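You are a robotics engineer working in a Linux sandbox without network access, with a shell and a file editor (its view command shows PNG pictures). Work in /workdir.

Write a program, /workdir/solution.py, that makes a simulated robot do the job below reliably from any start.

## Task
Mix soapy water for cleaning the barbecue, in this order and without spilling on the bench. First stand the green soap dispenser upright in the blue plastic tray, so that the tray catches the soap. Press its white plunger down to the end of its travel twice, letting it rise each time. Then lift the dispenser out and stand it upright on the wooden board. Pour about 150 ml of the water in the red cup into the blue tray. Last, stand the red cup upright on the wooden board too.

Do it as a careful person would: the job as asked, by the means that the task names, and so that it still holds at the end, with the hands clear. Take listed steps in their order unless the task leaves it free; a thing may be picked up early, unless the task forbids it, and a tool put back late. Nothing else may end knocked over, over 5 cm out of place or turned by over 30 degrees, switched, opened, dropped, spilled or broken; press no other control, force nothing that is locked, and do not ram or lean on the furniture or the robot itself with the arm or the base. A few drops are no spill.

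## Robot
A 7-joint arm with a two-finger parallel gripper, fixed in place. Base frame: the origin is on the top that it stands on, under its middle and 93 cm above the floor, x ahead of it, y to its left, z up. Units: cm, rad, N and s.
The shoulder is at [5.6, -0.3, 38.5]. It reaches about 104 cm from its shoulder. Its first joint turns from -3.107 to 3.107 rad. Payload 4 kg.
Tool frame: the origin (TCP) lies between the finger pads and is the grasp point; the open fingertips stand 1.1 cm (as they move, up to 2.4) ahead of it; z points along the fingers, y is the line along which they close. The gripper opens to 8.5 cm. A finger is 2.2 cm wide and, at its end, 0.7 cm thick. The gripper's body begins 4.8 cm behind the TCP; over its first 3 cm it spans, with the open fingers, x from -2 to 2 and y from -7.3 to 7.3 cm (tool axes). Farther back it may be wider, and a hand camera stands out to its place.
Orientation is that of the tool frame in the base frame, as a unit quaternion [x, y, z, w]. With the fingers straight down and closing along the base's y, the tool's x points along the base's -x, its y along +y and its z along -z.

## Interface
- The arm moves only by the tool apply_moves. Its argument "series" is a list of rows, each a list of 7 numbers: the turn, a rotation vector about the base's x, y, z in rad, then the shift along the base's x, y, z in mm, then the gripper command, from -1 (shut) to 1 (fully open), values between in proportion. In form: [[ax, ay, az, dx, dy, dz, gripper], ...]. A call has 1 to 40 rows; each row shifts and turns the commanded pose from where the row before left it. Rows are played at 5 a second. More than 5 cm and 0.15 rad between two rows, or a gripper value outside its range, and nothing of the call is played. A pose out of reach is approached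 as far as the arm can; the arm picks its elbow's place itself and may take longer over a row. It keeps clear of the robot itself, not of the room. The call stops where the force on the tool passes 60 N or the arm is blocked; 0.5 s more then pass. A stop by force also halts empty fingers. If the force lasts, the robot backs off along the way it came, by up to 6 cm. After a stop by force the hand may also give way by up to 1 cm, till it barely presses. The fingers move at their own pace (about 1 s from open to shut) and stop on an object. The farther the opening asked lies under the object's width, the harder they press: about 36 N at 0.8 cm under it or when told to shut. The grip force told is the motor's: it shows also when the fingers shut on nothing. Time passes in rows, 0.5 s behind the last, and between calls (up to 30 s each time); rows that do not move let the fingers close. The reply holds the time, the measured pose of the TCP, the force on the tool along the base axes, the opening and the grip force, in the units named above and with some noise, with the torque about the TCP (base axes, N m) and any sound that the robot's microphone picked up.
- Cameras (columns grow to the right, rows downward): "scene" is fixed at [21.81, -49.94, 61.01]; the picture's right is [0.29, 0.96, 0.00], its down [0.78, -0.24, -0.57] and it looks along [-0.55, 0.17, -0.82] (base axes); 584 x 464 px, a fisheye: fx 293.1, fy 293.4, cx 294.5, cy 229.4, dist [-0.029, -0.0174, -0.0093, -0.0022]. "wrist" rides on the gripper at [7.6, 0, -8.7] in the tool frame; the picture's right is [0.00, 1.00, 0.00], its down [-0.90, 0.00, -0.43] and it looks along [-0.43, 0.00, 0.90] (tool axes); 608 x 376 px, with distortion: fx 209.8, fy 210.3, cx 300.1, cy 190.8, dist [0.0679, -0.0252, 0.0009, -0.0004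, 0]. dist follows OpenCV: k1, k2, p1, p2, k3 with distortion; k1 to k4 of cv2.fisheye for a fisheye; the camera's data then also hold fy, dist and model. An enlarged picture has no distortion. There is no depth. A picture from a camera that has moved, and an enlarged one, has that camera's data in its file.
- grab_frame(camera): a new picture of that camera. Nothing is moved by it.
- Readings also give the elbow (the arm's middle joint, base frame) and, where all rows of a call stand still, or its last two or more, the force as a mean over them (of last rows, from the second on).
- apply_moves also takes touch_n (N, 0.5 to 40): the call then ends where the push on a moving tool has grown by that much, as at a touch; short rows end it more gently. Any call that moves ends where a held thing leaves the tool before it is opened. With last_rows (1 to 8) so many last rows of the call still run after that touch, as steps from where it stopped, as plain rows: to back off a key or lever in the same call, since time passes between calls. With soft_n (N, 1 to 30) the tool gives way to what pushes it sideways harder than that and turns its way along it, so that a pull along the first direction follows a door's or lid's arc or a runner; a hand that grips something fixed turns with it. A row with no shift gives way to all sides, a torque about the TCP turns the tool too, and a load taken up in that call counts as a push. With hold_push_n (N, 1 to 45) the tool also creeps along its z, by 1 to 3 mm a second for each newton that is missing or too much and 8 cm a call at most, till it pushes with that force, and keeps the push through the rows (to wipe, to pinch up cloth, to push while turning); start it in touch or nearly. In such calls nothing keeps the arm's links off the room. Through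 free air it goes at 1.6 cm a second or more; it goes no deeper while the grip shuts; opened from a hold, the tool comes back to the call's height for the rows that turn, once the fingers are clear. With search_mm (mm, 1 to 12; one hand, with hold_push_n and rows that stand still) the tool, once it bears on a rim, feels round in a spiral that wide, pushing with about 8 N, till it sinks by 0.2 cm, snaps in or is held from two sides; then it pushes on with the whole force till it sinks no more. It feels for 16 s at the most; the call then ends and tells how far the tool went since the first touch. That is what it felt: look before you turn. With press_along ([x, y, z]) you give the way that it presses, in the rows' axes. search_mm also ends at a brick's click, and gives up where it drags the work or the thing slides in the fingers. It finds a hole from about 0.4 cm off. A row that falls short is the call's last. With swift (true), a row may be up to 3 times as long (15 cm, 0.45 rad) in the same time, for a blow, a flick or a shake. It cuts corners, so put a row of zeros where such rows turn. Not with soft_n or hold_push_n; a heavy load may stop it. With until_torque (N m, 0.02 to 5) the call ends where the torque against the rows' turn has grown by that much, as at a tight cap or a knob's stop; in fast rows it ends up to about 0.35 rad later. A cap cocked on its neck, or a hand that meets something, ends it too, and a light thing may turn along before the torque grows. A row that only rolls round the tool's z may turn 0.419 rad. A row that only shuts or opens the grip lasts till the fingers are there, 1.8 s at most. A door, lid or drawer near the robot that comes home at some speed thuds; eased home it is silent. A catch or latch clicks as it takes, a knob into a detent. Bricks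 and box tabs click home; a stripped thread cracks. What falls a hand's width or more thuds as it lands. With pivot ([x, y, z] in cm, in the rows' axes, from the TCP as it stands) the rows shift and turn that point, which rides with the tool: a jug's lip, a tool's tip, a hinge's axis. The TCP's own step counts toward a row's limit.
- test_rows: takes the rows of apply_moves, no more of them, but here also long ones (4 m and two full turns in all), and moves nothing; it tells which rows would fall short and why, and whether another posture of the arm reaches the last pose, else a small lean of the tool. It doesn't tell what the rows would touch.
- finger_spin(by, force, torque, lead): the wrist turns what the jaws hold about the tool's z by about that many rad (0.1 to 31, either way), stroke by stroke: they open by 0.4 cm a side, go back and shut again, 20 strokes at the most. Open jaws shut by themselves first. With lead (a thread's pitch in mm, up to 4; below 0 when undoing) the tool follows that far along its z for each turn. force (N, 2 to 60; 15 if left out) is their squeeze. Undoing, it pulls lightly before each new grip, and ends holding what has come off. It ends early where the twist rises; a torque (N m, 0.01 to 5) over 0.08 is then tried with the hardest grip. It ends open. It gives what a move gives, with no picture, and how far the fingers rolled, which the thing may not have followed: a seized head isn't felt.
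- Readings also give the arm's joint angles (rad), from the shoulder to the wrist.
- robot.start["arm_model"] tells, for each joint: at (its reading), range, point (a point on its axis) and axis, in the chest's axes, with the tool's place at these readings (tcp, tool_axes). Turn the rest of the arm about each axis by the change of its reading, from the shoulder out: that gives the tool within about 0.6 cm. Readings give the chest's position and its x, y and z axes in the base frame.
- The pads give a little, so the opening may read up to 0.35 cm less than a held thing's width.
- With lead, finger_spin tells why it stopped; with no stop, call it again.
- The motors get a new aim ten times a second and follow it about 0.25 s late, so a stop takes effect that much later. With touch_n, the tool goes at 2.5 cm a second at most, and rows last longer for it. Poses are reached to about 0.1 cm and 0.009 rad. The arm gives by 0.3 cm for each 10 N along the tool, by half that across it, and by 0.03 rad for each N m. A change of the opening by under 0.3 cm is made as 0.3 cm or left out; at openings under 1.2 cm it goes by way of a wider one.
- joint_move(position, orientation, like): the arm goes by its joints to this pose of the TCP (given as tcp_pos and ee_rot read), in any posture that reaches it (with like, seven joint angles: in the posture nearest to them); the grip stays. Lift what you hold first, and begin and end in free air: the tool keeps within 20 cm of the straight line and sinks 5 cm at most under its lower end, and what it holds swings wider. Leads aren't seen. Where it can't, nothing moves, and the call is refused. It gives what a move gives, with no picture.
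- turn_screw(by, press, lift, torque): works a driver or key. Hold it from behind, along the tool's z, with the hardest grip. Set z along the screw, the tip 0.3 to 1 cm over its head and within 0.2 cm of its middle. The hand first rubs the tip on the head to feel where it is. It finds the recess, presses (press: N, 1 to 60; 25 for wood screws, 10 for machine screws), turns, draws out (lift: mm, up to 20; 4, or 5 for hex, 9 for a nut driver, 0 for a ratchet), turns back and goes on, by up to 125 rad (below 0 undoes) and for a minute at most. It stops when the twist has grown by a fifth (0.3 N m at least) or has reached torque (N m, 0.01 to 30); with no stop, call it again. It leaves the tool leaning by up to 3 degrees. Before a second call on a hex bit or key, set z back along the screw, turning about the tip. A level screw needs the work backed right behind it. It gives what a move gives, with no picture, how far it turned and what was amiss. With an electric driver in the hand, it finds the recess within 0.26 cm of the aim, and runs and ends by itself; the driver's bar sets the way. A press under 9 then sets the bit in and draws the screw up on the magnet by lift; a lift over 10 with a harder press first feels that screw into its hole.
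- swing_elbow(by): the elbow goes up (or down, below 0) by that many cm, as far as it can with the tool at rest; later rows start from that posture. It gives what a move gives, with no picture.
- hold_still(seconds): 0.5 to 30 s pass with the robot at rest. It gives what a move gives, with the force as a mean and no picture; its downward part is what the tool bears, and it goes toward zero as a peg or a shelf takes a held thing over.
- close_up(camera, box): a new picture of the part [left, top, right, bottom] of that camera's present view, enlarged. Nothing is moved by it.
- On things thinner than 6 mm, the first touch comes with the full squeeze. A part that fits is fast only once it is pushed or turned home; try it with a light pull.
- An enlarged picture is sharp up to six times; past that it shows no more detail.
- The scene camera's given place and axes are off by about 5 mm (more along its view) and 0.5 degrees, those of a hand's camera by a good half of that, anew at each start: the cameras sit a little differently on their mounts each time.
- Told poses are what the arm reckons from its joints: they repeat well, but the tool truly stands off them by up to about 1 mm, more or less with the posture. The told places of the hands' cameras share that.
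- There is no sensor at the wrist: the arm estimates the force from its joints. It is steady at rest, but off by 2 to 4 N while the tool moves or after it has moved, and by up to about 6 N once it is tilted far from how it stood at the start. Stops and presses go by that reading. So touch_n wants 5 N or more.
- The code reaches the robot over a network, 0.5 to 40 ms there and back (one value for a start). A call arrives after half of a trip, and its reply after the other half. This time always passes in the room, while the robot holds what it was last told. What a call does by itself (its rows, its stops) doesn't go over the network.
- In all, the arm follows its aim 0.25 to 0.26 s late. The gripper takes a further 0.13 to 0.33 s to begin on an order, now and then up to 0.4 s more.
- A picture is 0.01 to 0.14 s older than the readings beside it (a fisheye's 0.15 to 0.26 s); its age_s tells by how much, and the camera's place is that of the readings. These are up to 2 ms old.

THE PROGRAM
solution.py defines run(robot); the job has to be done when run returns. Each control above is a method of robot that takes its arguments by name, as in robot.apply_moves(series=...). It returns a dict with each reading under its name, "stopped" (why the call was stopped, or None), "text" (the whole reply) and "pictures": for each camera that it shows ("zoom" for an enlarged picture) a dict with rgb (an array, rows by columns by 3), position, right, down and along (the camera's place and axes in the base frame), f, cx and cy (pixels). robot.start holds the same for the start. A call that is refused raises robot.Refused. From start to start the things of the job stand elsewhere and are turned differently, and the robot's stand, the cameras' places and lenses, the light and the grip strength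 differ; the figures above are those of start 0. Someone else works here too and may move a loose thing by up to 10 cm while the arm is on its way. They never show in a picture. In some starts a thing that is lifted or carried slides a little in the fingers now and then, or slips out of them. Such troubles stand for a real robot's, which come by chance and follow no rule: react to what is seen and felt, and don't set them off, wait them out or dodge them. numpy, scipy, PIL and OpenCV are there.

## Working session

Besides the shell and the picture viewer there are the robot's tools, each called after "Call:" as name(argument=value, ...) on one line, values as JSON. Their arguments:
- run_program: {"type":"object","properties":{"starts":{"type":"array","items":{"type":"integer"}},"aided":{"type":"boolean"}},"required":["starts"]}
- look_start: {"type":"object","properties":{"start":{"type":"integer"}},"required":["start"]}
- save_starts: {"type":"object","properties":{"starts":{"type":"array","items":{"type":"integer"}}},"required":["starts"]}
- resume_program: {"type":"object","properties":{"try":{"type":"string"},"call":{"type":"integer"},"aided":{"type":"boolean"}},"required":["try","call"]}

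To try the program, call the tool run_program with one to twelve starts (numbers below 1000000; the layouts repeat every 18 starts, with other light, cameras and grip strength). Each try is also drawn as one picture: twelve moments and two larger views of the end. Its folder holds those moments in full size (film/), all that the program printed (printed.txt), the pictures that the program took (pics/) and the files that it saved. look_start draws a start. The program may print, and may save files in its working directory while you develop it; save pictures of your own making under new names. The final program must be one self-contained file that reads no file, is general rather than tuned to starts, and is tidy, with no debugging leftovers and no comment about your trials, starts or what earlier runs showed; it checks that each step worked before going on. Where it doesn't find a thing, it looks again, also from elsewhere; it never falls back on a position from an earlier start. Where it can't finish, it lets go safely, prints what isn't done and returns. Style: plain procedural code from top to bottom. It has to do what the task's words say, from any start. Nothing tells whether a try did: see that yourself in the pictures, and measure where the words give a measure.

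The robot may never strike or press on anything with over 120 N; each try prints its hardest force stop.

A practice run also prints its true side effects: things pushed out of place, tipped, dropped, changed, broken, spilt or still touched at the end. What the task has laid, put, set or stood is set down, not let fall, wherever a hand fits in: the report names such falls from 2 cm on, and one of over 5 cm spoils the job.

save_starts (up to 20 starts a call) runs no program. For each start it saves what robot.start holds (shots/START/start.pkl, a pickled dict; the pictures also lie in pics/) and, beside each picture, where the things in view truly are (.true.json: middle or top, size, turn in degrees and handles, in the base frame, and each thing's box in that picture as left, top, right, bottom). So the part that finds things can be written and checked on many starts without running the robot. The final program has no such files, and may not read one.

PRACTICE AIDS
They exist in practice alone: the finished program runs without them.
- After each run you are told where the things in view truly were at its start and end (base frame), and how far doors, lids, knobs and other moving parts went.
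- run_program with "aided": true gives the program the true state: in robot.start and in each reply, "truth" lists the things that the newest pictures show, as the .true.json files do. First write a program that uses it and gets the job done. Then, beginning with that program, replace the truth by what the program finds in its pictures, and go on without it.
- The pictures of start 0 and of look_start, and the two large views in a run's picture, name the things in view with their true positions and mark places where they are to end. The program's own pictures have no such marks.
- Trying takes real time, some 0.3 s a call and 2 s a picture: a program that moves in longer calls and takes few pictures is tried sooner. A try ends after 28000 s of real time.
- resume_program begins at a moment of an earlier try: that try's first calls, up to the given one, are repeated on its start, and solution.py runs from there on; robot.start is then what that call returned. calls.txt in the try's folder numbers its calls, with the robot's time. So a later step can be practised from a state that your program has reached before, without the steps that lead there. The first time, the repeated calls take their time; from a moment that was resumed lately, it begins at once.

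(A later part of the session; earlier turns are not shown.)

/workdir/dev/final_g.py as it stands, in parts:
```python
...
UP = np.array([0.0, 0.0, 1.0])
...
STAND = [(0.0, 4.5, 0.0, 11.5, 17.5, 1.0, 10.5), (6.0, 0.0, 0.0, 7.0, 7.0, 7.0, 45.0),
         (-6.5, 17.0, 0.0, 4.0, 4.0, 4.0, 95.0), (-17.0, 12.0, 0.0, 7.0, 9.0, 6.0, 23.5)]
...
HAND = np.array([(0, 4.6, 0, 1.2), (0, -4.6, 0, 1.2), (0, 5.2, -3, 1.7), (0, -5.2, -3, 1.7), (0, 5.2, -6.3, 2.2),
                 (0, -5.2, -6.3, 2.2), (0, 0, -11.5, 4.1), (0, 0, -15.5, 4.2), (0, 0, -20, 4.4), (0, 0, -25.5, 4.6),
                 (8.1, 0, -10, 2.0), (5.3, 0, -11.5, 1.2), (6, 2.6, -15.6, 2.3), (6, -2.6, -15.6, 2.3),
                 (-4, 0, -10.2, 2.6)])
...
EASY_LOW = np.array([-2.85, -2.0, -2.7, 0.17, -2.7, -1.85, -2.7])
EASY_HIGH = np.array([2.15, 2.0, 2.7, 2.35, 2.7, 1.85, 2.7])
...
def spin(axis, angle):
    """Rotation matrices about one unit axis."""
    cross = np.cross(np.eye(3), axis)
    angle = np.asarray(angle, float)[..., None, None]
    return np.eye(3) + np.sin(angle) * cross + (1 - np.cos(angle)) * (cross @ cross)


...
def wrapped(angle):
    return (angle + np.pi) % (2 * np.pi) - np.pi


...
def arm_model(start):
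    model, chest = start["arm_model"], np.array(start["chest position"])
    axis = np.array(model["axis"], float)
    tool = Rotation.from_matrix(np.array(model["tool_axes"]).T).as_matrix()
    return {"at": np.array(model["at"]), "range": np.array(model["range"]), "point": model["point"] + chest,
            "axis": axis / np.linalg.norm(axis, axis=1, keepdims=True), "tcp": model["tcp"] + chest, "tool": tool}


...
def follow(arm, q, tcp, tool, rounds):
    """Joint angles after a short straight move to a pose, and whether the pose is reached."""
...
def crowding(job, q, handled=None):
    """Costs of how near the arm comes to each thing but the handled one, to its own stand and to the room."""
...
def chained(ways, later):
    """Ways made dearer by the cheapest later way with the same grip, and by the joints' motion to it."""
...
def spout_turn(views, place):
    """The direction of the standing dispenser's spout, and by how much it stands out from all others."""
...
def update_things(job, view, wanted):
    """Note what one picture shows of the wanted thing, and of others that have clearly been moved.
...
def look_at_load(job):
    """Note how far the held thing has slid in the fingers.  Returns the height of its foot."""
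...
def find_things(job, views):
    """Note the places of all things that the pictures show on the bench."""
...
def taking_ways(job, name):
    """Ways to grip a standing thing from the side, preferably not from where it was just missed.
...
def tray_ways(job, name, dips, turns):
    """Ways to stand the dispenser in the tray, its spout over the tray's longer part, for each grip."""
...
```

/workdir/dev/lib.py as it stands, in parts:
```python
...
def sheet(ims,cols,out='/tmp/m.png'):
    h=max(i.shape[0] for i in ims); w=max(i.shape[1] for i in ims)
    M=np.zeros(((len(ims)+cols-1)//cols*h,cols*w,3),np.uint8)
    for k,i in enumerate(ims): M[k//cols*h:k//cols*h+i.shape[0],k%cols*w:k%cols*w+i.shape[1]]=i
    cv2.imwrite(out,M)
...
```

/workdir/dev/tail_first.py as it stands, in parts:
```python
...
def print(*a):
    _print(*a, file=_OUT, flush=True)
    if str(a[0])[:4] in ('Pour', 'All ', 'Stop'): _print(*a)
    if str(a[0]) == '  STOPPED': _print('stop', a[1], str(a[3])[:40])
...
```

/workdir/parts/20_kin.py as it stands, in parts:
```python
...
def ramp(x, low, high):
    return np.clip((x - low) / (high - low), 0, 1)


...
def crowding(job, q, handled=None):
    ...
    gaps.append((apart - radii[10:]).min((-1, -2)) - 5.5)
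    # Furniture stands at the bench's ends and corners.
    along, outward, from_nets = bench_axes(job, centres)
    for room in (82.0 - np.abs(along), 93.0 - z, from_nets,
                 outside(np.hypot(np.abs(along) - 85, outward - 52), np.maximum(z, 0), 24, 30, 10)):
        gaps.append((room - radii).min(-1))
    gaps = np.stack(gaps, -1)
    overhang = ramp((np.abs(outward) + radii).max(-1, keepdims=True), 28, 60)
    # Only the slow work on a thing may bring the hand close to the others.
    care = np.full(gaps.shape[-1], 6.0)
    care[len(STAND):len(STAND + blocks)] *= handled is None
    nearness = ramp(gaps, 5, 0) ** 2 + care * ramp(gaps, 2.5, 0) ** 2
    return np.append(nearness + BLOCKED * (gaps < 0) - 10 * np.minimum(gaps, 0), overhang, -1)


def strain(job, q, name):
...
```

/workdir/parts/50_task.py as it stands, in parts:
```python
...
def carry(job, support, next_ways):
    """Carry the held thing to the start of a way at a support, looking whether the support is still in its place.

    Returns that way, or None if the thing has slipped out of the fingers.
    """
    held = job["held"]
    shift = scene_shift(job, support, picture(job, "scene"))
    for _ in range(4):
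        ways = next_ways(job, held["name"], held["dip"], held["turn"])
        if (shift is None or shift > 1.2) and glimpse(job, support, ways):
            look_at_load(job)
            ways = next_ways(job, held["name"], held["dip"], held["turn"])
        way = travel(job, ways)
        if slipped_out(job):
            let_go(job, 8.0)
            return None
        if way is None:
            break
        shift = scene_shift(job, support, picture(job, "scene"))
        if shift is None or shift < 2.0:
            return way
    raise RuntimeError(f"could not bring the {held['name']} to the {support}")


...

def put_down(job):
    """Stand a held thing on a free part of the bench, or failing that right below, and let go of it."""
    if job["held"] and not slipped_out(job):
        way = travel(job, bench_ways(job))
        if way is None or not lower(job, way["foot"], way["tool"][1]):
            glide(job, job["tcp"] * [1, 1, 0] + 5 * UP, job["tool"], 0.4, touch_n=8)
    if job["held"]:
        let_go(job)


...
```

```bash
cd /workdir && cp dev/final_g.py solution.py; head -50 runs/068_start1178/debug.txt | cut -c1-220; head -62 runs/068_start1178/calls.txt | tail -14; cat runs/067_start1178/pics/0{67,72}_wrist.json | cut -c1-600
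```

```text
[  0   0.0s] duck [] -> None tcp [52.15 15.25 41.55] w 8.51 q [-0.18  0.58 -0.92  1.26  0.45  1.51  2.46] 0.0s
[  6  10.8s] travel [] -> {'cost': 0.96} tcp [83.47  9.46 36.86] w 8.51 q [ 0.07  0.94 -0.04  0.58 -0.09  1.2   0.29] 0.1s
[  9  13.8s] travel [] -> {'cost': 0.96} tcp [64.6  12.4  39.13] w 8.51 q [ 0.18  0.59  0.    1.1  -0.07  1.28  0.36] 0.0s
[ 12  17.6s] travel [] -> {'cost': 0.96} tcp [36.4  11.89 39.07] w 8.51 q [ 0.21 -0.04 -0.09  1.97 -0.08  1.05  0.43] 0.0s
[ 16  23.6s] travel [] -> {'cost': 1.0} tcp [13.35 22.12 39.04] w 8.51 q [ 1.01 -0.16  0.    2.07 -0.18  1.24  1.67] 0.0s
  off plan 30 [-2.15  0.    0.36  2.08  0.33  1.26 -1.97] [-1.892, -0.003, 0.618, 2.086, 0.339, 1.265, -1.969]
[ 31  47.2s] travel [] -> {'cost': 4.13} tcp [-20.29   4.84  36.84] w 8.51 q [-2.33  0.05  0.57  2.05  0.39  1.26 -2.14] 0.4s
      spout 0 clarity 0.88
[ 32  47.2s] find benc@(48.0,14.0) unkn@(48.0,14.0) tray@(45.6,25.2) boar@(84.0,22.7) disp@(26.6,21.1) cup@(23.6,32.3) bott@(-15.2,23.5) 3.7s
[ 32  47.2s] scene tray None
[ 32  47.2s] scene board None
[ 42  67.9s] travel [] -> {'cost': 0.84} tcp [22.72 22.54 33.36] w 8.51 q [ 0.96  0.01 -0.16  2.12  0.21  1.   -1.58] 0.6s
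[ 43  67.9s] look disp@(27.0,21.3) q0.85 s1.00 m0.4 
      spout 358 clarity 1.21
[ 49  78.7s] travel [] -> {'dip': 0.47, 'turn': 4.33, 'heading': 1.92, 'cost': 8.07} tcp [30.76 10.98 13.06] w 8.51 q [-0.42  1.07 -0.    2.06  2.33 -1.1  -0.  ] 0.0s
[ 50  78.7s] look disp@(26.7,21.1) q0.94 s1.00 m0.3 
[ 52  81.2s] look disp@(26.8,21.1) q0.97 s1.00 m0.1 
[ 54  87.3s] close_in ['dispenser'] -> True tcp [26.96 20.73  7.6 ] w 7.49 q [-0.31  1.27 -0.17  2.18  2.03 -0.81  0.21] 0.2s
  STOPPED 55 apply_moves stopped in row 6: the held thing left the tool; the commanded pose is now the measured one clock: 89.4 | tcp_pos: [26.9, 20.76, 13.08] | ee_rot: [0.486, 0.699, 0.3, -0.43] | wrist_force: [-2.1, 1
[ 55  89.4s] lift [] -> False tcp [26.9  20.76 13.08] w 6.63 q [-0.31  1.11 -0.17  2.25  2.07 -0.86  0.12] 0.0s
[ 55  89.4s] lower [] -> False tcp [26.9  20.76 13.08] w 6.63 q [-0.31  1.11 -0.17  2.25  2.07 -0.86  0.12] 0.0s
[ 60  97.1s] let_go [] -> None tcp [31.99  6.94 16.93] w 8.51 q [-0.46  0.98  0.04  1.99  2.44 -1.25 -0.09] 0.0s
[ 60  97.1s] take ['dispenser'] -> False tcp [31.99  6.94 16.93] w 8.51 q [-0.46  0.98  0.04  1.99  2.44 -1.25 -0.09] 1.1s
[ 64 103.6s] travel [] -> {'cost': 1.2} tcp [33.98 12.62 30.86] w 8.51 q [ 0.96  0.53  1.27  1.99  2.44 -1.49 -0.26] 0.1s
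[ 68 108.9s] travel [] -> {'cost': 2.81} tcp [34.72 -0.59 21.68] w 8.51 q [-0.29  0.84  0.44  1.88  2.44 -1.52 -0.04] 0.1s
[ 76 122.0s] travel [] -> {'cost': 2.95} tcp [27.34 17.8  41.  ] w 8.51 q [ 0.5  -0.11 -0.    1.97 -0.18  1.23  1.29] 0.1s
   toppled [25.79 20.31  6.5 ] [0.   0.02 1.  ] q0.66 3.2s
[ 77 122.0s] look tray@(45.4,25.3) q0.96 s1.00 m0.3 
[ 77 122.0s] look boar@(84.4,23.2) q0.48 s0.61 m0.5 MOVED tray@(45.4,25.3)
[ 77 122.0s] set_upright None
[ 78 126.3s] travel [] -> {'cost': 0.84} tcp [26.42 16.7  41.56] w 8.51 q [ 0.49 -0.15  0.01  1.98 -0.17  1.26  1.31] 0.1s
[ 79 126.3s] look disp@(25.8,20.5) q0.78 s1.00 m0.2 
      spout 14 clarity 1.15
[ 86 139.3s] travel [] -> {'dip': 0.47, 'turn': -1.68, 'heading': 1.92, 'cost': 6.11} tcp [29.5  10.23 13.04] w 8.51 q [-0.14  1.12  0.41  2.1   2.17 -1.37  0.26] 0.1s
[ 87 139.3s] look disp@(26.0,20.2) q0.93 s1.00 m0.4 
[ 89 141.7s] look disp@(26.0,20.2) q0.97 s1.00 m0.0 
[ 91 147.2s] close_in ['dispenser'] -> True tcp [26.19 19.93  7.59] w 7.49 q [-0.01  1.27  0.23  2.21  1.86 -1.19  0.42] 0.2s
[ 93 148.9s] load grip 7.5 foot z 5.6
[ 93 148.9s] lift [] -> True tcp [26.12 19.92 13.11] w 7.49 q [ 0.01  1.11  0.26  2.29  1.93 -1.22  0.34] 0.0s
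[ 93 148.9s] take ['dispenser'] -> True tcp [26.12 19.92 13.11] w 7.49 q [ 0.01  1.11  0.26  2.29  1.93 -1.22  0.34] 0.7s
[ 94 148.9s] scene tray 0.1
[ 94 148.9s] route [-0.01  0.99  0.    2.28  1.32 -1.13  0.14] cost 0.94 1.0s
[100 158.7s] travel [] -> {'dip': 0.47, 'turn': -1.68, 'cost': 1.93} tcp [42.66 26.83 16.45] w 7.49 q [-0.04  0.99 -0.04  2.29  1.31 -1.1   0.16] 1.0s
[101 158.7s] scene tray 0.1
[101 158.7s] carry ['tray'] -> {'dip': 0.47, 'turn': -1.68, 'cost': 1.93} tcp [42.66 26.83 16.45] w 7.49 q [-0.04  0.99 -0.04  2.29  1.31 -1.1   0.16] 1.1s
[102 158.7s] load grip 7.5 foot z 9.0
[106 166.6s] lower [] -> True tcp [42.71 26.77  7.97] w 7.49 q [-0.04  1.24 -0.04  2.18  1.25 -1.13  0.31] 0.1s
[108 170.6s] let_go [] -> None tcp [40.59 16.34 13.45] w 8.51 q [-0.27  1.08  0.1   2.27  1.6  -1.18  0.23] 0.0s
[111 175.7s] travel [] -> {'cost': 0.83} tcp [42.76 11.25 28.45] w 8.51 q [-0.22  0.44  0.02  2.02  2.33 -1.05 -0.78] 0.1s
[112 175.7s] look disp@(42.7,27.1) q0.73 s1.00 m0.1 
49 78.7 s joint_move
50 78.7 s grab_frame
51 81.2 s apply_moves
52 81.3 s grab_frame
53 84.9 s apply_moves
54 87.3 s apply_moves
55 89.4 s apply_moves
56 91.3 s apply_moves
57 92.7 s apply_moves
58 94.8 s apply_moves
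59 97.1 s apply_moves
60 97.1 s grab_frame
61 99.0 s joint_move
62 100.7 s joint_move
{"position": [28.99, 8.16, 19.5], "right": [0.9846, 0.1744, -0.0014], "down": [0.1168, -0.6651, -0.7375], "along": [-0.1297, 0.726, -0.6754], "f": 209.8, "cx": 300.1, "cy": 190.8, "fy": 210.3, "dist": [0.0679, -0.0252, 0.0009, -0.0004, 0], "model": "radial", "age_s": 0.052}{"position": [27.77, 14.84, 22.9], "right": [0.9836, 0.1806, 0.0036], "down": [0.1242, -0.6619, -0.7392], "along": [-0.1311, 0.7274, -0.6735], "f": 209.8, "cx": 300.1, "cy": 190.8, "fy": 210.3, "dist": [0.0679, -0.0252, 0.0009, -0.0004, 0], "model": "radial", "age_s": 0.042}
```

```bash
cd /workdir && python -c "
from PIL import Image
fs=['056_wrist','065_wrist','067_wrist','072_wrist','073_scene','076_wrist']
W=Image.new('RGB',(608*2,380*3))
for i,f in enumerate(fs):
    im=Image.open('runs/067_start1178/pics/'+f+'.png').convert('RGB'); im.thumbnail((608,380)); W.paste(im,((i%2)*608,(i//2)*380))
W.save('dev/sheet.png')"
```

```text
(no output)
```

View /workdir/dev/sheet.png

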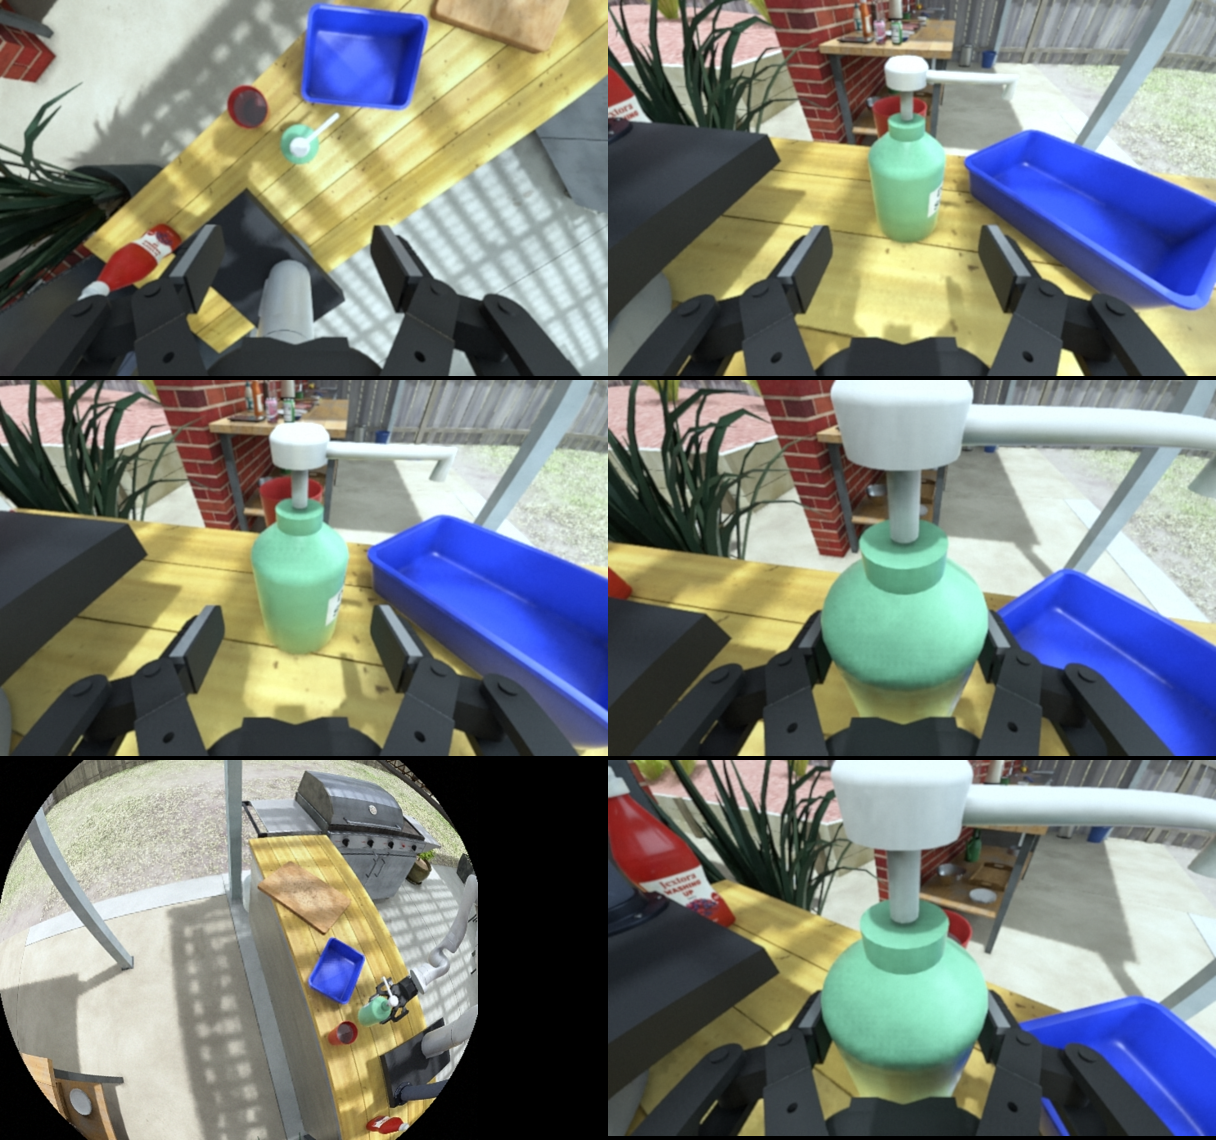

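```bash
cd /workdir && cat dev/re1098.py | head -50; cat runs/067_start1178/pics/073_scene.json | cut -c1-300; ls runs/067_start1178
```

```text
import sys,glob,pickle,json,numpy as np
exec(''.join(open(f).read() for f in sorted(glob.glob('/workdir/parts/*.py'))))
np.set_printoptions(precision=1,suppress=True,linewidth=200)
L=pickle.load(open('runs/061_start1098/log.pkl','rb')); V=L['views']
ref=V[1]['view']; C=lambda v:np.column_stack([v['right'],v['down'],v['along']])
rel=ref['tool'].T@C(ref); off=(ref['position']-ref['tcp'])@ref['tool']
def load(n,shift=np.zeros(3)):
    j=json.load(open(f'runs/060_start1098/pics/{n:03d}_wrist.json')); v=dict(ref)
    for k in('position','right','down','along'): v[k]=np.array(j[k])
    v['rgb']=cv2.imread(f'runs/060_start1098/pics/{n:03d}_wrist.png')[...,::-1].copy()
    v['tool']=C(v)@rel.T; v['tcp']=v['position']-v['tool']@off; v['position']=v['position']+v['tool']@shift; v['maps']={}
    c=v['tcp']+HAND[:,:3]@v['tool'].T; k=np.linalg.norm(c-v['position'],axis=1)>HAND[:,3]+1; v['balls']=c[k],HAND[k,3]
    return v
views=[dict(V[0]['view'],maps={}),dict(ref,maps={})]+[load(n) for n in(7,16,24,36,40)]
job={'things':{'bench':V[-1]['things']['bench']}}
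find_things(job,views); print(job['things'])
sh=V[-1]['shift']
for n in (45,56,58):
    v=load(n,sh); update_things(job,v,'dispenser'); print(n,v['tcp'],job['things'])
for n in (63,75,79): v=load(n); print(n,v['tcp'],v['tool'][:,2])
{"position": [22.17, 64.97, 77.0], "right": [-0.2122, -0.9772, 0.0], "down": [-0.8536, 0.1854, -0.4868], "along": [0.4757, -0.1033, -0.8735], "f": 293.1, "cx": 294.5, "cy": 229.4, "fy": 293.4, "dist": [-0.029, -0.0174, -0.0093, -0.0022], "model": "fisheye", "age_s": 0.195}
calls.txt
film
film.png
pics
printed.txt
solution.py
```

```bash
cd /workdir && cat > dev/re1178.py <<'EOF'
import sys,glob,pickle,json,numpy as np
exec(''.join(open(f).read() for f in sorted(glob.glob('/workdir/parts/*.py'))))
np.set_printoptions(precision=2,suppress=True,linewidth=200)
L=pickle.load(open('runs/068_start1178/log.pkl','rb')); V=L['views']
ref=V[1]['view']; C=lambda v:np.column_stack([v['right'],v['down'],v['along']])
rel=ref['tool'].T@C(ref); off=(ref['position']-ref['tcp'])@ref['tool']
def load(n,shift=np.zeros(3)):
    j=json.load(open(f'runs/067_start1178/pics/{n:03d}_wrist.json')); v=dict(ref)
    for k in('position','right','down','along'): v[k]=np.array(j[k])
    v['rgb']=cv2.imread(f'runs/067_start1178/pics/{n:03d}_wrist.png')[...,::-1].copy()
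    v['tool']=C(v)@rel.T; v['tcp']=v['position']-v['tool']@off; v['position']=v['position']+v['tool']@shift; v['maps']={}
    c=v['tcp']+HAND[:,:3]@v['tool'].T; k=np.linalg.norm(c-v['position'],axis=1)>HAND[:,3]+1; v['balls']=c[k],HAND[k,3]
    return v
views=[dict(V[0]['view'],maps={}),dict(ref,maps={})]+[load(n) for n in(8,12,15,20,38)]
job={'things':{'bench':V[-1]['things']['bench']},'arm':arm_model(L),'held':None,'misses':[],'dice':np.random.default_rng(0)}
find_things(job,views); print(job['things'])
sh=V[-1]['shift']
v=load(56,sh); update_things(job,v,'dispenser'); job['things']['dispenser'][3],_=spout_turn([v],job['things']['dispenser'])
ways=taking_ways(job,'dispenser'); later=tray_ways(job,'dispenser',ways['dip'],ways['turn']); ch=chained(ways,later)
for i in range(12): print('%.2f dip %.0f turn %.0f heading %.0f'%(ch['cost'][i],*np.degrees([ch['dip'][i],wrapped(ch['turn'][i]),ch['heading'][i]])),ch['q'][i], 'later',(later['cost'][(later['dip']==ch['dip'][i])&(later['turn']==ch['turn'][i])])[:4])
for n in (65,67):
    v=load(n,sh); update_things(job,v,'dispenser'); print(n,v['tcp'],job['things'])
v=load(72,sh); place=job['things'].pop('dispenser'); hd=np.arctan2(v['tool'][1,2],v['tool'][0,2]); dip=-np.arcsin(v['tool'][2,2]); print(np.degrees([hd,dip]))
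job.update(tcp=v['tcp'],tool=v['tool']); dip=np.radians(17); hd=np.radians(100)
job['held']={'name':'dispenser','dip':dip,'turn':place[3]-hd,'axes':v['tool'].T@spin(UP,place[3]),'foot':(place[:3]+5.5*UP-v['tcp'])@v['tool'],'upright':True}
print('nominal',job['held']['foot'],tray_ways(job,'dispenser',dip,job['held']['turn'])['cost'][:5])
picture=lambda job,camera='wrist':v
look_at_load(job); print('seen',job['held']['foot'],tray_ways(job,'dispenser',dip,job['held']['turn'])['cost'][:5])
EOF
OMP_NUM_THREADS=1 python dev/re1178.py
```

```text
{'bench': array([48., 14.,  0.,  0.]), 'tray': array([45.65, 25.18,  0.  ,  2.34]), 'board': array([83.97, 22.86,  0.  ,  0.6 ]), 'dispenser': array([26.59, 21.14,  0.  ,  0.  ]), 'cup': array([23.61, 32.34,  0.  ,  0.  ]), 'bottle': array([-15.21,  23.49,   0.  ,   1.31])}
6.89 dip 17 turn -102 heading 100 [-0.24  1.34  0.45  2.08  2.08 -1.53  0.44] later [1.6  1.98 2.19 2.68]
7.37 dip 17 turn -102 heading 100 [-0.61  1.27  0.    2.07  2.3  -1.14  0.16] later [1.6  1.98 2.19 2.68]
7.95 dip 27 turn -112 heading 110 [-0.08  1.13  0.45  2.08  2.13 -1.43  0.26] later [1.11 1.26 1.41 1.74]
8.09 dip 27 turn -112 heading 110 [-0.41  1.07  0.    2.07  2.33 -1.1  -0.  ] later [1.11 1.26 1.41 1.74]
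8.47 dip 33 turn -112 heading 110 [-0.03  1.02  0.45  2.16  2.11 -1.32  0.22] later [1.15 1.3  1.37 1.63]
8.53 dip 33 turn -112 heading 110 [-0.37  0.97  0.    2.15  2.3  -1.02 -0.03] later [1.15 1.3  1.37 1.63]
8.88 dip 22 turn -102 heading 100 [-0.58  1.18  0.    2.15  2.26 -1.07  0.15] later [2.39]
8.88 dip 27 turn -132 heading 130 [-0.18  1.11  0.    1.76  2.51 -1.32 -0.18] later [0.8  0.93 1.03 1.15]
8.93 dip 27 turn -122 heading 120 [-0.29  1.08  0.    1.91  2.43 -1.21 -0.11] later [0.99 1.03 1.14 1.18]
8.93 dip 27 turn -122 heading 120 [ 0.03  1.14  0.45  1.92  2.2  -1.5   0.16] later [0.99 1.03 1.14 1.18]
8.94 dip 27 turn -132 heading 130 [ 0.12  1.16  0.45  1.77  2.27 -1.57  0.09] later [0.8  0.93 1.03 1.15]
9.01 dip 33 turn -132 heading 130 [-0.14  1.    0.    1.84  2.51 -1.22 -0.21] later [0.73 0.86 0.92 1.01]
65 [28.7   9.78 11.  ] {'bench': array([48., 14.,  0.,  0.]), 'tray': array([45.65, 25.18,  0.  ,  2.34]), 'board': array([83.97, 22.86,  0.  ,  0.6 ]), 'dispenser': array([26.76, 21.16,  0.  ,  6.25]), 'cup': array([23.61, 32.34,  0.  ,  0.  ]), 'bottle': array([-15.21,  23.49,   0.  ,   1.31])}
67 [27.89 14.05  9.61] {'bench': array([48., 14.,  0.,  0.]), 'tray': array([45.65, 25.18,  0.  ,  2.34]), 'board': array([83.97, 22.86,  0.  ,  0.6 ]), 'dispenser': array([26.76, 21.16,  0.  ,  6.25]), 'cup': array([23.61, 32.34,  0.  ,  0.  ]), 'bottle': array([-15.21,  23.49,   0.  ,   1.31])}
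[100.41  16.9 ]
nominal [-7.09  0.14  2.55] [1.97 2.17 2.61 2.63]
seen [-6.94  0.06  2.39] []
```

```bash
cd /workdir && cat >> dev/re1178.py <<'EOF'
job['held']['foot']=(place[:3]+5.5*UP-v['tcp'])@v['tool']
w=tray_ways(job,'dispenser',dip,job['held']['turn'])
for i in range(len(w['cost'])):
    q=w['q'][i]
    for k in range(5):
        q,_=follow(job['arm'],q,w['tcp'][i,k],w['tool'][i,k],4)
        print(i,k,q,'room %.3f'%np.minimum(q-EASY_LOW,EASY_HIGH-q).min(),crowding(job,q,'dispenser'))
print(job['arm']['range'])
EOF
OMP_NUM_THREADS=1 python dev/re1178.py | tail -28
```

```text
seen [-6.94  0.06  2.39] []
0 0 [-0.4   1.27 -0.45  2.34  1.13 -0.97  0.58] room 0.011 [0.   0.   0.   0.   0.   0.   0.   0.   0.   0.   0.   0.   0.   0.   0.31]
0 1 [-0.38  1.5  -0.37  2.19  1.19 -1.01  0.65] room 0.155 [0.   0.   0.   0.   0.03 0.97 0.   0.   0.   0.   0.   0.   0.   0.   0.31]
0 2 [-0.46  1.46 -0.32  2.24  1.29 -1.01  0.64] room 0.112 [0.   0.   0.   0.   0.   0.39 0.   0.   0.   0.   0.   0.   0.   0.   0.41]
0 3 [-0.55  1.43 -0.27  2.27  1.4  -1.01  0.6 ] room 0.079 [0.   0.   0.   0.   0.   0.17 0.   0.   0.   0.   0.   0.   0.   0.   0.49]
0 4 [-0.66  1.37 -0.2   2.29  1.56 -1.01  0.53] room 0.055 [0.   0.   0.   0.   0.   0.01 0.   0.   0.   0.   0.   0.   0.   0.   0.6 ]
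1 0 [-0.4   1.27 -0.45  2.34 -2.01  0.97 -2.56] room 0.009 [0.   0.   0.   0.   0.   0.   0.   0.   0.   0.   0.   0.   0.   0.   0.31]
1 1 [-0.38  1.5  -0.37  2.2  -1.95  1.01 -2.49] room 0.153 [0.   0.   0.   0.   0.03 0.97 0.   0.   0.   0.   0.   0.   0.   0.   0.31]
1 2 [-0.46  1.46 -0.32  2.24 -1.85  1.01 -2.5 ] room 0.110 [0.   0.   0.   0.   0.   0.39 0.   0.   0.   0.   0.   0.   0.   0.   0.41]
1 3 [-0.55  1.42 -0.27  2.27 -1.75  1.01 -2.54] room 0.077 [0.   0.   0.   0.   0.   0.17 0.   0.   0.   0.   0.   0.   0.   0.   0.49]
1 4 [-0.66  1.37 -0.2   2.3  -1.58  1.01 -2.61] room 0.053 [0.   0.   0.   0.   0.   0.01 0.   0.   0.   0.   0.   0.   0.   0.   0.6 ]
2 0 [-0.73  1.55 -0.89  2.33 -2.35  0.49 -2.06] room 0.019 [0.   0.   0.   0.   0.   0.   0.   0.   0.   0.   0.   0.   0.   0.   0.66]
2 1 [-0.77  1.78 -0.8   2.19 -2.18  0.43 -2.02] room 0.163 [0.   0.   0.   0.   0.03 0.97 0.   0.   0.   0.   0.   0.   0.   0.   0.67]
2 2 [-0.9   1.76 -0.8   2.23 -2.11  0.35 -2.05] room 0.121 [0.   0.   0.   0.   0.   0.39 0.   0.   0.   0.   0.   0.   0.   0.   0.78]
2 3 [-1.05  1.76 -0.83  2.26 -2.02  0.22 -2.1 ] room 0.090 [0.   0.   0.   0.   0.   0.17 0.   0.   0.   0.   0.   0.   0.   0.   0.87]
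2 4 [-1.31  1.85 -0.97  2.28 -1.9  -0.11 -2.17] room 0.070 [0.   0.   0.   0.   0.   0.01 0.   0.   0.   0.   0.   0.   0.   0.   0.96]
3 0 [-0.73  1.55 -0.89  2.33  0.79 -0.49  1.08] room 0.020 [0.   0.   0.   0.   0.   0.   0.   0.   0.   0.   0.   0.   0.   0.   0.66]
3 1 [-0.77  1.78 -0.8   2.19  0.96 -0.43  1.12] room 0.165 [0.   0.   0.   0.   0.03 0.97 0.   0.   0.   0.   0.   0.   0.   0.   0.67]
3 2 [-0.9   1.76 -0.8   2.23  1.04 -0.34  1.09] room 0.123 [0.   0.   0.   0.   0.   0.39 0.   0.   0.   0.   0.   0.   0.   0.   0.78]
3 3 [-1.05  1.77 -0.83  2.26  1.13 -0.21  1.04] room 0.092 [0.   0.   0.   0.   0.   0.17 0.   0.   0.   0.   0.   0.   0.   0.   0.87]
3 4 [-1.31  1.85 -0.97  2.28  1.24  0.11  0.97] room 0.072 [0.   0.   0.   0.   0.   0.01 0.   0.   0.   0.   0.   0.   0.   0.   0.96]
[[-3.05  3.05]
 [-2.2   2.2 ]
 [-3.05  3.05]
 [ 0.03  2.53]
 [-3.05  3.05]
 [-2.04  2.04]
 [-3.05  3.05]]
```

```bash
cd /workdir && python - <<'EOF'
import re
p='parts/20_kin.py'; s=open(p).read()
old='''    # Only the slow work on a thing may bring the hand close to the others.
    care = np.full(gaps.shape[-1], 6.0)
    care[len(STAND):len(STAND + blocks)] *= handled is None
    nearness = ramp(gaps, 5, 0) ** 2 + care * ramp(gaps, 2.5, 0) ** 2
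'''
new='''    # Only the slow work on a thing may bring the hand close to the others.
    care = 6 * ramp(gaps, 2.5, 0) ** 2
    if handled:
        others = slice(len(STAND), len(STAND + blocks))
        care[..., others] = 2.5 * ramp(gaps[..., others], 0.5, 0.1)
    nearness = ramp(gaps, 5, 0) ** 2 + care
'''
assert old in s; s=s.replace(old,new); open(p,'w').write(s)
p='parts/50_task.py'; s=open(p).read()
old='''    Returns that way, or None if the thing has slipped out of the fingers.
'''
new='''    Returns that way, or None if the thing has slipped out or has been put down because this grip does not get there.
'''
assert old in s; s=s.replace(old,new)
old='''    raise RuntimeError(f"could not bring the {held['name']} to the {support}")
'''
new='''    put_down(job)
    return None
'''
assert old in s; s=s.replace(old,new); open(p,'w').write(s)
EOF
OMP_NUM_THREADS=1 python dev/re1178.py | head -14; cat dev/fake2.py; cat dev/fake2p.py; sed -n 1,80p dev/fake.py
```

```text
{'bench': array([48., 14.,  0.,  0.]), 'tray': array([45.65, 25.18,  0.  ,  2.34]), 'board': array([83.97, 22.86,  0.  ,  0.6 ]), 'dispenser': array([26.59, 21.14,  0.  ,  0.  ]), 'cup': array([23.61, 32.34,  0.  ,  0.  ]), 'bottle': array([-15.21,  23.49,   0.  ,   1.31])}
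7.95 dip 27 turn -112 heading 110 [-0.08  1.13  0.45  2.08  2.13 -1.43  0.26] later [1.11 1.26 1.41 1.74]
8.09 dip 27 turn -112 heading 110 [-0.41  1.07  0.    2.07  2.33 -1.1  -0.  ] later [1.11 1.26 1.41 1.74]
8.47 dip 33 turn -112 heading 110 [-0.03  1.02  0.45  2.16  2.11 -1.32  0.22] later [1.15 1.3  1.37 1.63]
8.53 dip 33 turn -112 heading 110 [-0.37  0.97  0.    2.15  2.3  -1.02 -0.03] later [1.15 1.3  1.37 1.63]
8.88 dip 22 turn -102 heading 100 [-0.58  1.18  0.    2.15  2.26 -1.07  0.15] later [2.39]
8.88 dip 27 turn -132 heading 130 [-0.18  1.11  0.    1.76  2.51 -1.32 -0.18] later [0.8  0.93 1.03 1.15]
8.93 dip 27 turn -122 heading 120 [-0.29  1.08  0.    1.91  2.43 -1.21 -0.11] later [0.99 1.03 1.14 1.18]
8.93 dip 27 turn -122 heading 120 [ 0.03  1.14  0.45  1.92  2.2  -1.5   0.16] later [0.99 1.03 1.14 1.18]
8.94 dip 27 turn -132 heading 130 [ 0.12  1.16  0.45  1.77  2.27 -1.57  0.09] later [0.8  0.93 1.03 1.15]
9.01 dip 33 turn -132 heading 130 [-0.14  1.    0.    1.84  2.51 -1.22 -0.21] later [0.73 0.86 0.92 1.01]
9.08 dip 33 turn -122 heading 120 [-0.25  0.98  0.    1.99  2.41 -1.12 -0.13] later [0.92 1.04 1.06 1.22]
9.10 dip 33 turn -112 heading 110 [ 0.27  1.22  0.91  2.17  2.   -1.73  0.43] later [1.15 1.3  1.37 1.63]
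65 [28.7   9.78 11.  ] {'bench': array([48., 14.,  0.,  0.]), 'tray': array([45.65, 25.18,  0.  ,  2.34]), 'board': array([83.97, 22.86,  0.  ,  0.6 ]), 'dispenser': array([26.76, 21.16,  0.  ,  6.25]), 'cup': array([23.61, 32.34,  0.  ,  0.  ]), 'bottle': array([-15.21,  23.49,   0.  ,   1.31])}
"""Kinematic stand-in: tests the planner alone."""
import lib, cam
from lib import *
TH=pickle.load(open('TH.pkl','rb')); B=pickle.load(open('BENCH.pkl','rb'))
class Fake:
    class Refused(Exception): pass
    def __init__(s,st): s.start=st; s.arm=arm_model(st); s.q=np.array(st['joint angles']); s.w=8.5; s.moved=0; s.rows=0; s.wp=[]
    def rep(s,stopped=None):
        _,_,p,R=chain(s.arm,s.q)
        return {'joint angles':s.q,'tcp_pos':p,'ee_rot':Rotation.from_matrix(R).as_quat(),'width':s.w,'wrist_force':[0,0,0],'stopped':stopped}
    def joint_move(s,position,orientation,like): s.wp.append(np.array(like)); s.moved+=np.abs(like-s.q).max(); s.q=np.array(like); return s.rep()
    def hold_still(s,seconds): return s.rep()
    def apply_moves(s,series,**k):
        _,_,p,R=chain(s.arm,s.q)
        for r in series:
            p=p+np.array(r[3:6])/10; R=Rotation.from_rotvec(r[:3]).as_matrix()@R; s.q,ok=follow(s.arm,s.q,p,R,3)
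        s.w=8.5 if series[-1][6]>.9 else 7.25
        return s.rep()
def trial(i,seed,verbose=False):
    st=cam.start(i); t=TH[i%18]; b=B[i%18]; rng=np.random.default_rng(seed)
    P=lambda n,d=0: np.array([*t[n]['centre'][:2],0,np.radians(t[n]['yaw']+d)])
    th={'bench':np.array([b[0],b[1],0,b[2]]),'board':P('wooden board'),'tray':P('blue plastic tray'),'dispenser':P('dish soap dispenser',-90),'cup':P('plastic cup')}
    if 'washing-up liquid' in t: th['bottle']=P('washing-up liquid')
    what=''
    if i%18==0: th['bottle']=np.array([25,49.2,0,0.])
    for n in ('dispenser','cup','bottle','tray'):
        if n in th: th[n][:2]+=rng.normal(0,.3,2)
    if seed%3:
        what=['dispenser','cup'][seed%3-1]
        for _ in range(100):
            p=th[what].copy(); p[:3]+=rng.uniform(6,10)*level(rng.uniform(0,6.3))
            g=[outside(*local(o,p[:3])[:2],*SHAPES[n][-1 if n in('tray','board') else 0][1:]) for n,o in th.items() if n not in(what,'bench')]
            if min(g)>5.5 and outside(p[0],p[1]-4.5,11.5,17.5,1)>5.5 and outside(*local(th['bench'],p[:3])[:2],82,25,0)<-4.5 and np.hypot(p[0]-5.6,p[1])<99.5: th[what]=p; break
    r=Fake(st); job={'robot':r,'arm':r.arm,'things':th,'scene':{},'held':None,'grip':1,'dice':np.random.default_rng(seed),'misses':[],'camera_shift':np.zeros(3)}; noted(job,r.rep())
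    notes=[]; grips=[]
    def inspect(job,name):
        return go_and_see(job,job['things'][name][:3]+0.7*SHAPES[name][-1][0]*UP,[34.,42.])
    def lower(job,foot,tool): glide(job,foot-tool@job['held']['foot'],tool); return True
    W=[200,50]
    lib.scene_shift=lambda *a:0.0; lib.stands_on=lambda job,name,support:inspect(job,name); lib.water_in_cup=lambda job,way:(W.pop(0),0.); lib.look_at_load=lambda job:(job.update(view=pic(job)),99)[1]
    def pic(job,camera='wrist'):
        T=job['tool']; d=dict(st['pictures']['wrist']); d.update(position=job['tcp']+T@CAMERA,right=T[:,1],down=T@CAMERA_DOWN,along=T@CAMERA_ALONG); return as_view(job,d,False)
    lib.picture=pic; lib.print=lambda *a:None
    lib.inspect=inspect; lib.settled_look=lambda job,name:0.0; lib.look_into_cup=lambda job:None; lib.lower=lower; lib.stroke=lambda *a:True; lib.moved_meanwhile=lambda *a:False
    if hasattr(lib,'fake_hooks'): lib.fake_hooks()
    def tr(job,ways):
        k=travel(job,ways); c=k['cost'] if k is not None else 99
        notes.append((sys._getframe(1).f_code.co_name+('' if k is None or 'turn' not in k or 'heading' not in k else ''),c,worst[0])); k is not None and 'turn' in k and 'heading' in k and grips.append('%.0f/%.0f'%(np.degrees(k['dip']),np.degrees(wrapped(k['turn'])))); worst[0]=0; return k
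    worst=[0]; dips=[]; carries=[]; risk=np.zeros(4)
    car=[0,0,-99,0]
    def rp(job,path):
        C=crowding(job,path); worst[0]=max(worst[0],C[3:].sum(-1).max())
        if C[3:].sum(-1).max()>5 and C[0].sum()<50:
            names=['plate','col','mast','blind']+[n for n in job['things'] for _ in BLOCKS[n]]+['self','ends','top','net','furn','over']; j=C[3:].max(0).argmax()
            print('   ',i,sys._getframe(3).f_code.co_name,names[j],job['held'] and job['held']['name'],C[::3,j].round(1))
        if job['held']:
            T=chain(job['arm'],path)[2]; car[0]+=np.abs(np.diff(path,axis=0)).max(1).sum(); car[1]=max(car[1],T[:,2].max()-7.5)
            car[2]=max(car[2],outside(*local(job['things']['bench'],T)[:,:2].T,82.5,25,.5).max()); car[3]+=np.linalg.norm(np.diff(T,axis=0),axis=1).sum()
        if job['held']:
            T=chain(job['arm'],path)[2]; ln=np.linalg.norm(np.diff(T,axis=0),axis=1).sum(); rad=np.linalg.norm(np.diff(path,axis=0),axis=1).sum()
            mv=np.maximum(np.linalg.norm(np.diff(T,axis=0),axis=1)/8,np.abs(np.diff(path,axis=0)).max(1)/.27); U=T[1:]
            ed=outside(*local(job['things']['bench'],U)[:,:2].T,82.5,25,.5); pl=outside(U[:,0],U[:,1]-4.5,11.5,17.5,1)
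            risk[:]+=[mv.sum(),(mv*ramp(ed,-4,-1)).sum(),(mv*ramp(U[:,2],16,26)).sum(),(mv*ramp(pl,4,1)).sum()]
            carries.append((job['held']['name'][:3],ln,np.linalg.norm(T[-1]-T[0]),rad,T[:,2].max(),outside(*local(job['things']['bench'],T)[:,:2].T,82.5,25,.5).max()))
        r.wp=[job['q']]; ok=run_path(job,path); W_=np.array(r.wp)
        Q=np.vstack([np.linspace(a,b,8) for a,b in zip(W_[:-1],W_[1:])]); C=lib.gaps_of(job,Q)
        names=['plate','col','mast','blind']+[n for n in job['things'] for _ in BLOCKS[n]]+['self','ends','top','net','furn']
        for j,n in enumerate(names):
            g=C[:,j]
            if g.min()<3: dips.append((i%18,seed,n,job['held'] and job['held']['name'],sys._getframe(2).f_code.co_name,g.min(),g[0],g[-1],lib.gaps_of(job,path)[:,j].min()))
        return ok
    lib.travel=tr; lib.run_path=rp; t0=time.time(); res='ok'
    try:
        stand(job,'dispenser','tray'); pump(job); stand(job,'dispenser','board'); pour(job); stand(job,'cup','board')
    except RuntimeError as e: res='FAIL '+str(e)
    return dips,car,'%3d L%2d s%d %s %s | %s | %s | pmax %.1f mv %.0f rad %.1f hi %.0f edge %.0f cm %.0f t%.0f'%(i,i%18,seed,what[:4],res,' '.join('%s%.1f'%(n[:1],c) for n,c,w in notes if n not in('go_and_see','glimpse') or c>50),' '.join(grips[:2]),max(w for _,_,w in notes),r.moved,*car,time.time()-t0),carries,risk
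def go(a): return trial(*a)
import inspect as _i
_src=''.join(open(f).read() for f in sorted(glob.glob('/workdir/parts/*.py'))); _src=_src[_src.index('def crowding'):_src.index('def strain')]
exec(_src[:_src.index('    overhang =')].replace('def crowding','def gaps_of')+'    return gaps\n',lib.__dict__)
if __name__=='__main__':
    import multiprocessing as mp
    with mp.Pool(2) as p: R=p.map(go,eval(sys.argv[1]),1)
    pickle.dump(R,open(sys.argv[2],'wb'))
import pickle,sys,numpy as np
for f in sys.argv[1:]:
    R=pickle.load(open(f,'rb')); print(f,'moves/off/high/plate',np.mean([r[4] for r in R],0).round(2),'worst off',np.sort([r[4][1] for r in R])[-4:].round(1),'long',sum(c[1]>2*c[2]+25 for r in R for c in r[3]),'mid cup/bottle',np.sort([d[5] for r in R for d in r[0] if d[2] in('cup','bottle') and d[5]<min(d[6:8])-.3])[:5].round(1),'fail',sum('FAIL' in r[2] for r in R))
"""Kinematic stand-in: tests the planner alone."""
import lib, cam
from lib import *
TH=pickle.load(open('TH.pkl','rb')); B=pickle.load(open('BENCH.pkl','rb'))
class Fake:
    class Refused(Exception): pass
    def __init__(s,st): s.start=st; s.arm=arm_model(st); s.q=np.array(st['joint angles']); s.w=8.5; s.moved=0; s.rows=0
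    def rep(s,stopped=None):
        _,_,p,R=chain(s.arm,s.q)
        return {'joint angles':s.q,'tcp_pos':p,'ee_rot':Rotation.from_matrix(R).as_quat(),'width':s.w,'wrist_force':[0,0,0],'stopped':stopped}
    def joint_move(s,position,orientation,like): s.moved+=np.abs(like-s.q).max(); s.q=np.array(like); return s.rep()
    def hold_still(s,seconds): return s.rep()
    def apply_moves(s,series,**k):
        _,_,p,R=chain(s.arm,s.q)
        for r in series:
            p=p+np.array(r[3:6])/10; R=Rotation.from_rotvec(r[:3]).as_matrix()@R; s.q,ok=follow(s.arm,s.q,p,R,3)
        s.w=8.5 if series[-1][6]>.9 else 7.25
        return s.rep()
def trial(i,seed,verbose=False):
    st=cam.start(i); t=TH[i%18]; b=B[i%18]; rng=np.random.default_rng(seed)
    P=lambda n,d=0: np.array([*t[n]['centre'][:2],0,np.radians(t[n]['yaw']+d)])
    th={'bench':np.array([b[0],b[1],0,b[2]]),'board':P('wooden board'),'tray':P('blue plastic tray'),'dispenser':P('dish soap dispenser',-90),'cup':P('plastic cup')}
    if 'washing-up liquid' in t: th['bottle']=P('washing-up liquid')
    what=''
    if i%18==0: th['bottle']=np.array([25,49.2,0,0.])
    for n in ('dispenser','cup','bottle','tray'):
        if n in th: th[n][:2]+=rng.normal(0,.3,2)
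    if seed:
        what=['dispenser','cup'][seed%2]
        for _ in range(100):
            p=th[what].copy(); p[:3]+=rng.uniform(6,10)*level(rng.uniform(0,6.3))
            g=[outside(*local(o,p[:3])[:2],*SHAPES[n][-1 if n in('tray','board') else 0][1:]) for n,o in th.items() if n not in(what,'bench')]
            if min(g)>5.5 and outside(p[0],p[1]-4.5,11.5,17.5,1)>5.5 and outside(*local(th['bench'],p[:3])[:2],82,25,0)<-4.5 and np.hypot(p[0]-5.6,p[1])<99.5: th[what]=p; break
    r=Fake(st); job={'robot':r,'arm':r.arm,'things':th,'scene':{},'held':None,'grip':1,'dice':np.random.default_rng(0)}; noted(job,r.rep())
    notes=[]; grips=[]
    def inspect(job,name):
        return go_and_see(job,job['things'][name][:3]+0.7*SHAPES[name][-1][0]*UP,[34.,42.])
    def lower(job,foot,tool): glide(job,foot-tool@job['held']['foot'],tool); return True
    W=[200,50]
    lib.scene_shift=lambda *a:0.0; lib.stands_on=lambda job,name,support:inspect(job,name); lib.water_in_cup=lambda job,way:(W.pop(0),0.); lib.look_at_load=lambda job:99
    def pic(job,camera='wrist'):
        T=job['tool']; d=dict(st['pictures']['wrist']); d.update(position=job['tcp']+T@CAMERA,right=T[:,1],down=T@CAMERA_DOWN,along=T@CAMERA_ALONG); return as_view(job,d,False)
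    lib.picture=pic; lib.print=lambda *a:None
    lib.inspect=inspect; lib.settled_look=lambda job,name:0.0; lib.look_into_cup=lambda job:None; lib.lower=lower; lib.stroke=lambda *a:True; lib.moved_meanwhile=lambda *a:False
    if hasattr(lib,'fake_hooks'): lib.fake_hooks()
    def tr(job,ways):
        k=travel(job,ways); c=k['cost'] if k is not None else 99
        notes.append((sys._getframe(1).f_code.co_name+('' if k is None or 'turn' not in k or 'heading' not in k else ''),c,worst[0])); k is not None and 'turn' in k and 'heading' in k and grips.append('%.0f/%.0f'%(np.degrees(k['dip']),np.degrees(wrapped(k['turn'])))); worst[0]=0; return k
    worst=[0]
    car=[0,0,-99,0]
    def rp(job,path):
        C=crowding(job,path); worst[0]=max(worst[0],C[3:].sum(-1).max())
        if C[3:].sum(-1).max()>5 and C[0].sum()<50:
            names=['plate','col','mast','blind']+[n for n in job['things'] for _ in BLOCKS[n]]+['self','ends','top','net','furn','over']; j=C[3:].max(0).argmax()
            print('   ',i,sys._getframe(3).f_code.co_name,names[j],job['held'] and job['held']['name'],C[::3,j].round(1))
        if job['held']:
            T=chain(job['arm'],path)[2]; car[0]+=np.abs(np.diff(path,axis=0)).max(1).sum(); car[1]=max(car[1],T[:,2].max()-7.5)
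            car[2]=max(car[2],outside(*local(job['things']['bench'],T)[:,:2].T,82.5,25,.5).max()); car[3]+=np.linalg.norm(np.diff(T,axis=0),axis=1).sum()
        return run_path(job,path)
    lib.travel=tr; lib.run_path=rp; t0=time.time(); res='ok'
    try:
        stand(job,'dispenser','tray'); pump(job); stand(job,'dispenser','board'); pour(job); stand(job,'cup','board')
    except RuntimeError as e: res='FAIL '+str(e)
    return '%3d L%2d s%d %s %s | %s | %s | pmax %.1f mv %.0f rad %.1f hi %.0f edge %.0f cm %.0f t%.0f'%(i,i%18,seed,what[:4],res,' '.join('%s%.1f'%(n[:1],c) for n,c,w in notes if n not in('go_and_see','glimpse') or c>50),' '.join(grips[:2]),max(w for _,_,w in notes),r.moved,*car,time.time()-t0)
def go(a): return trial(*a)
if __name__=='__main__':
    import multiprocessing as mp
    jobs=eval(sys.argv[1])
    with mp.Pool(2) as p:
        for o in p.imap(go,jobs): print(o,flush=True)
```

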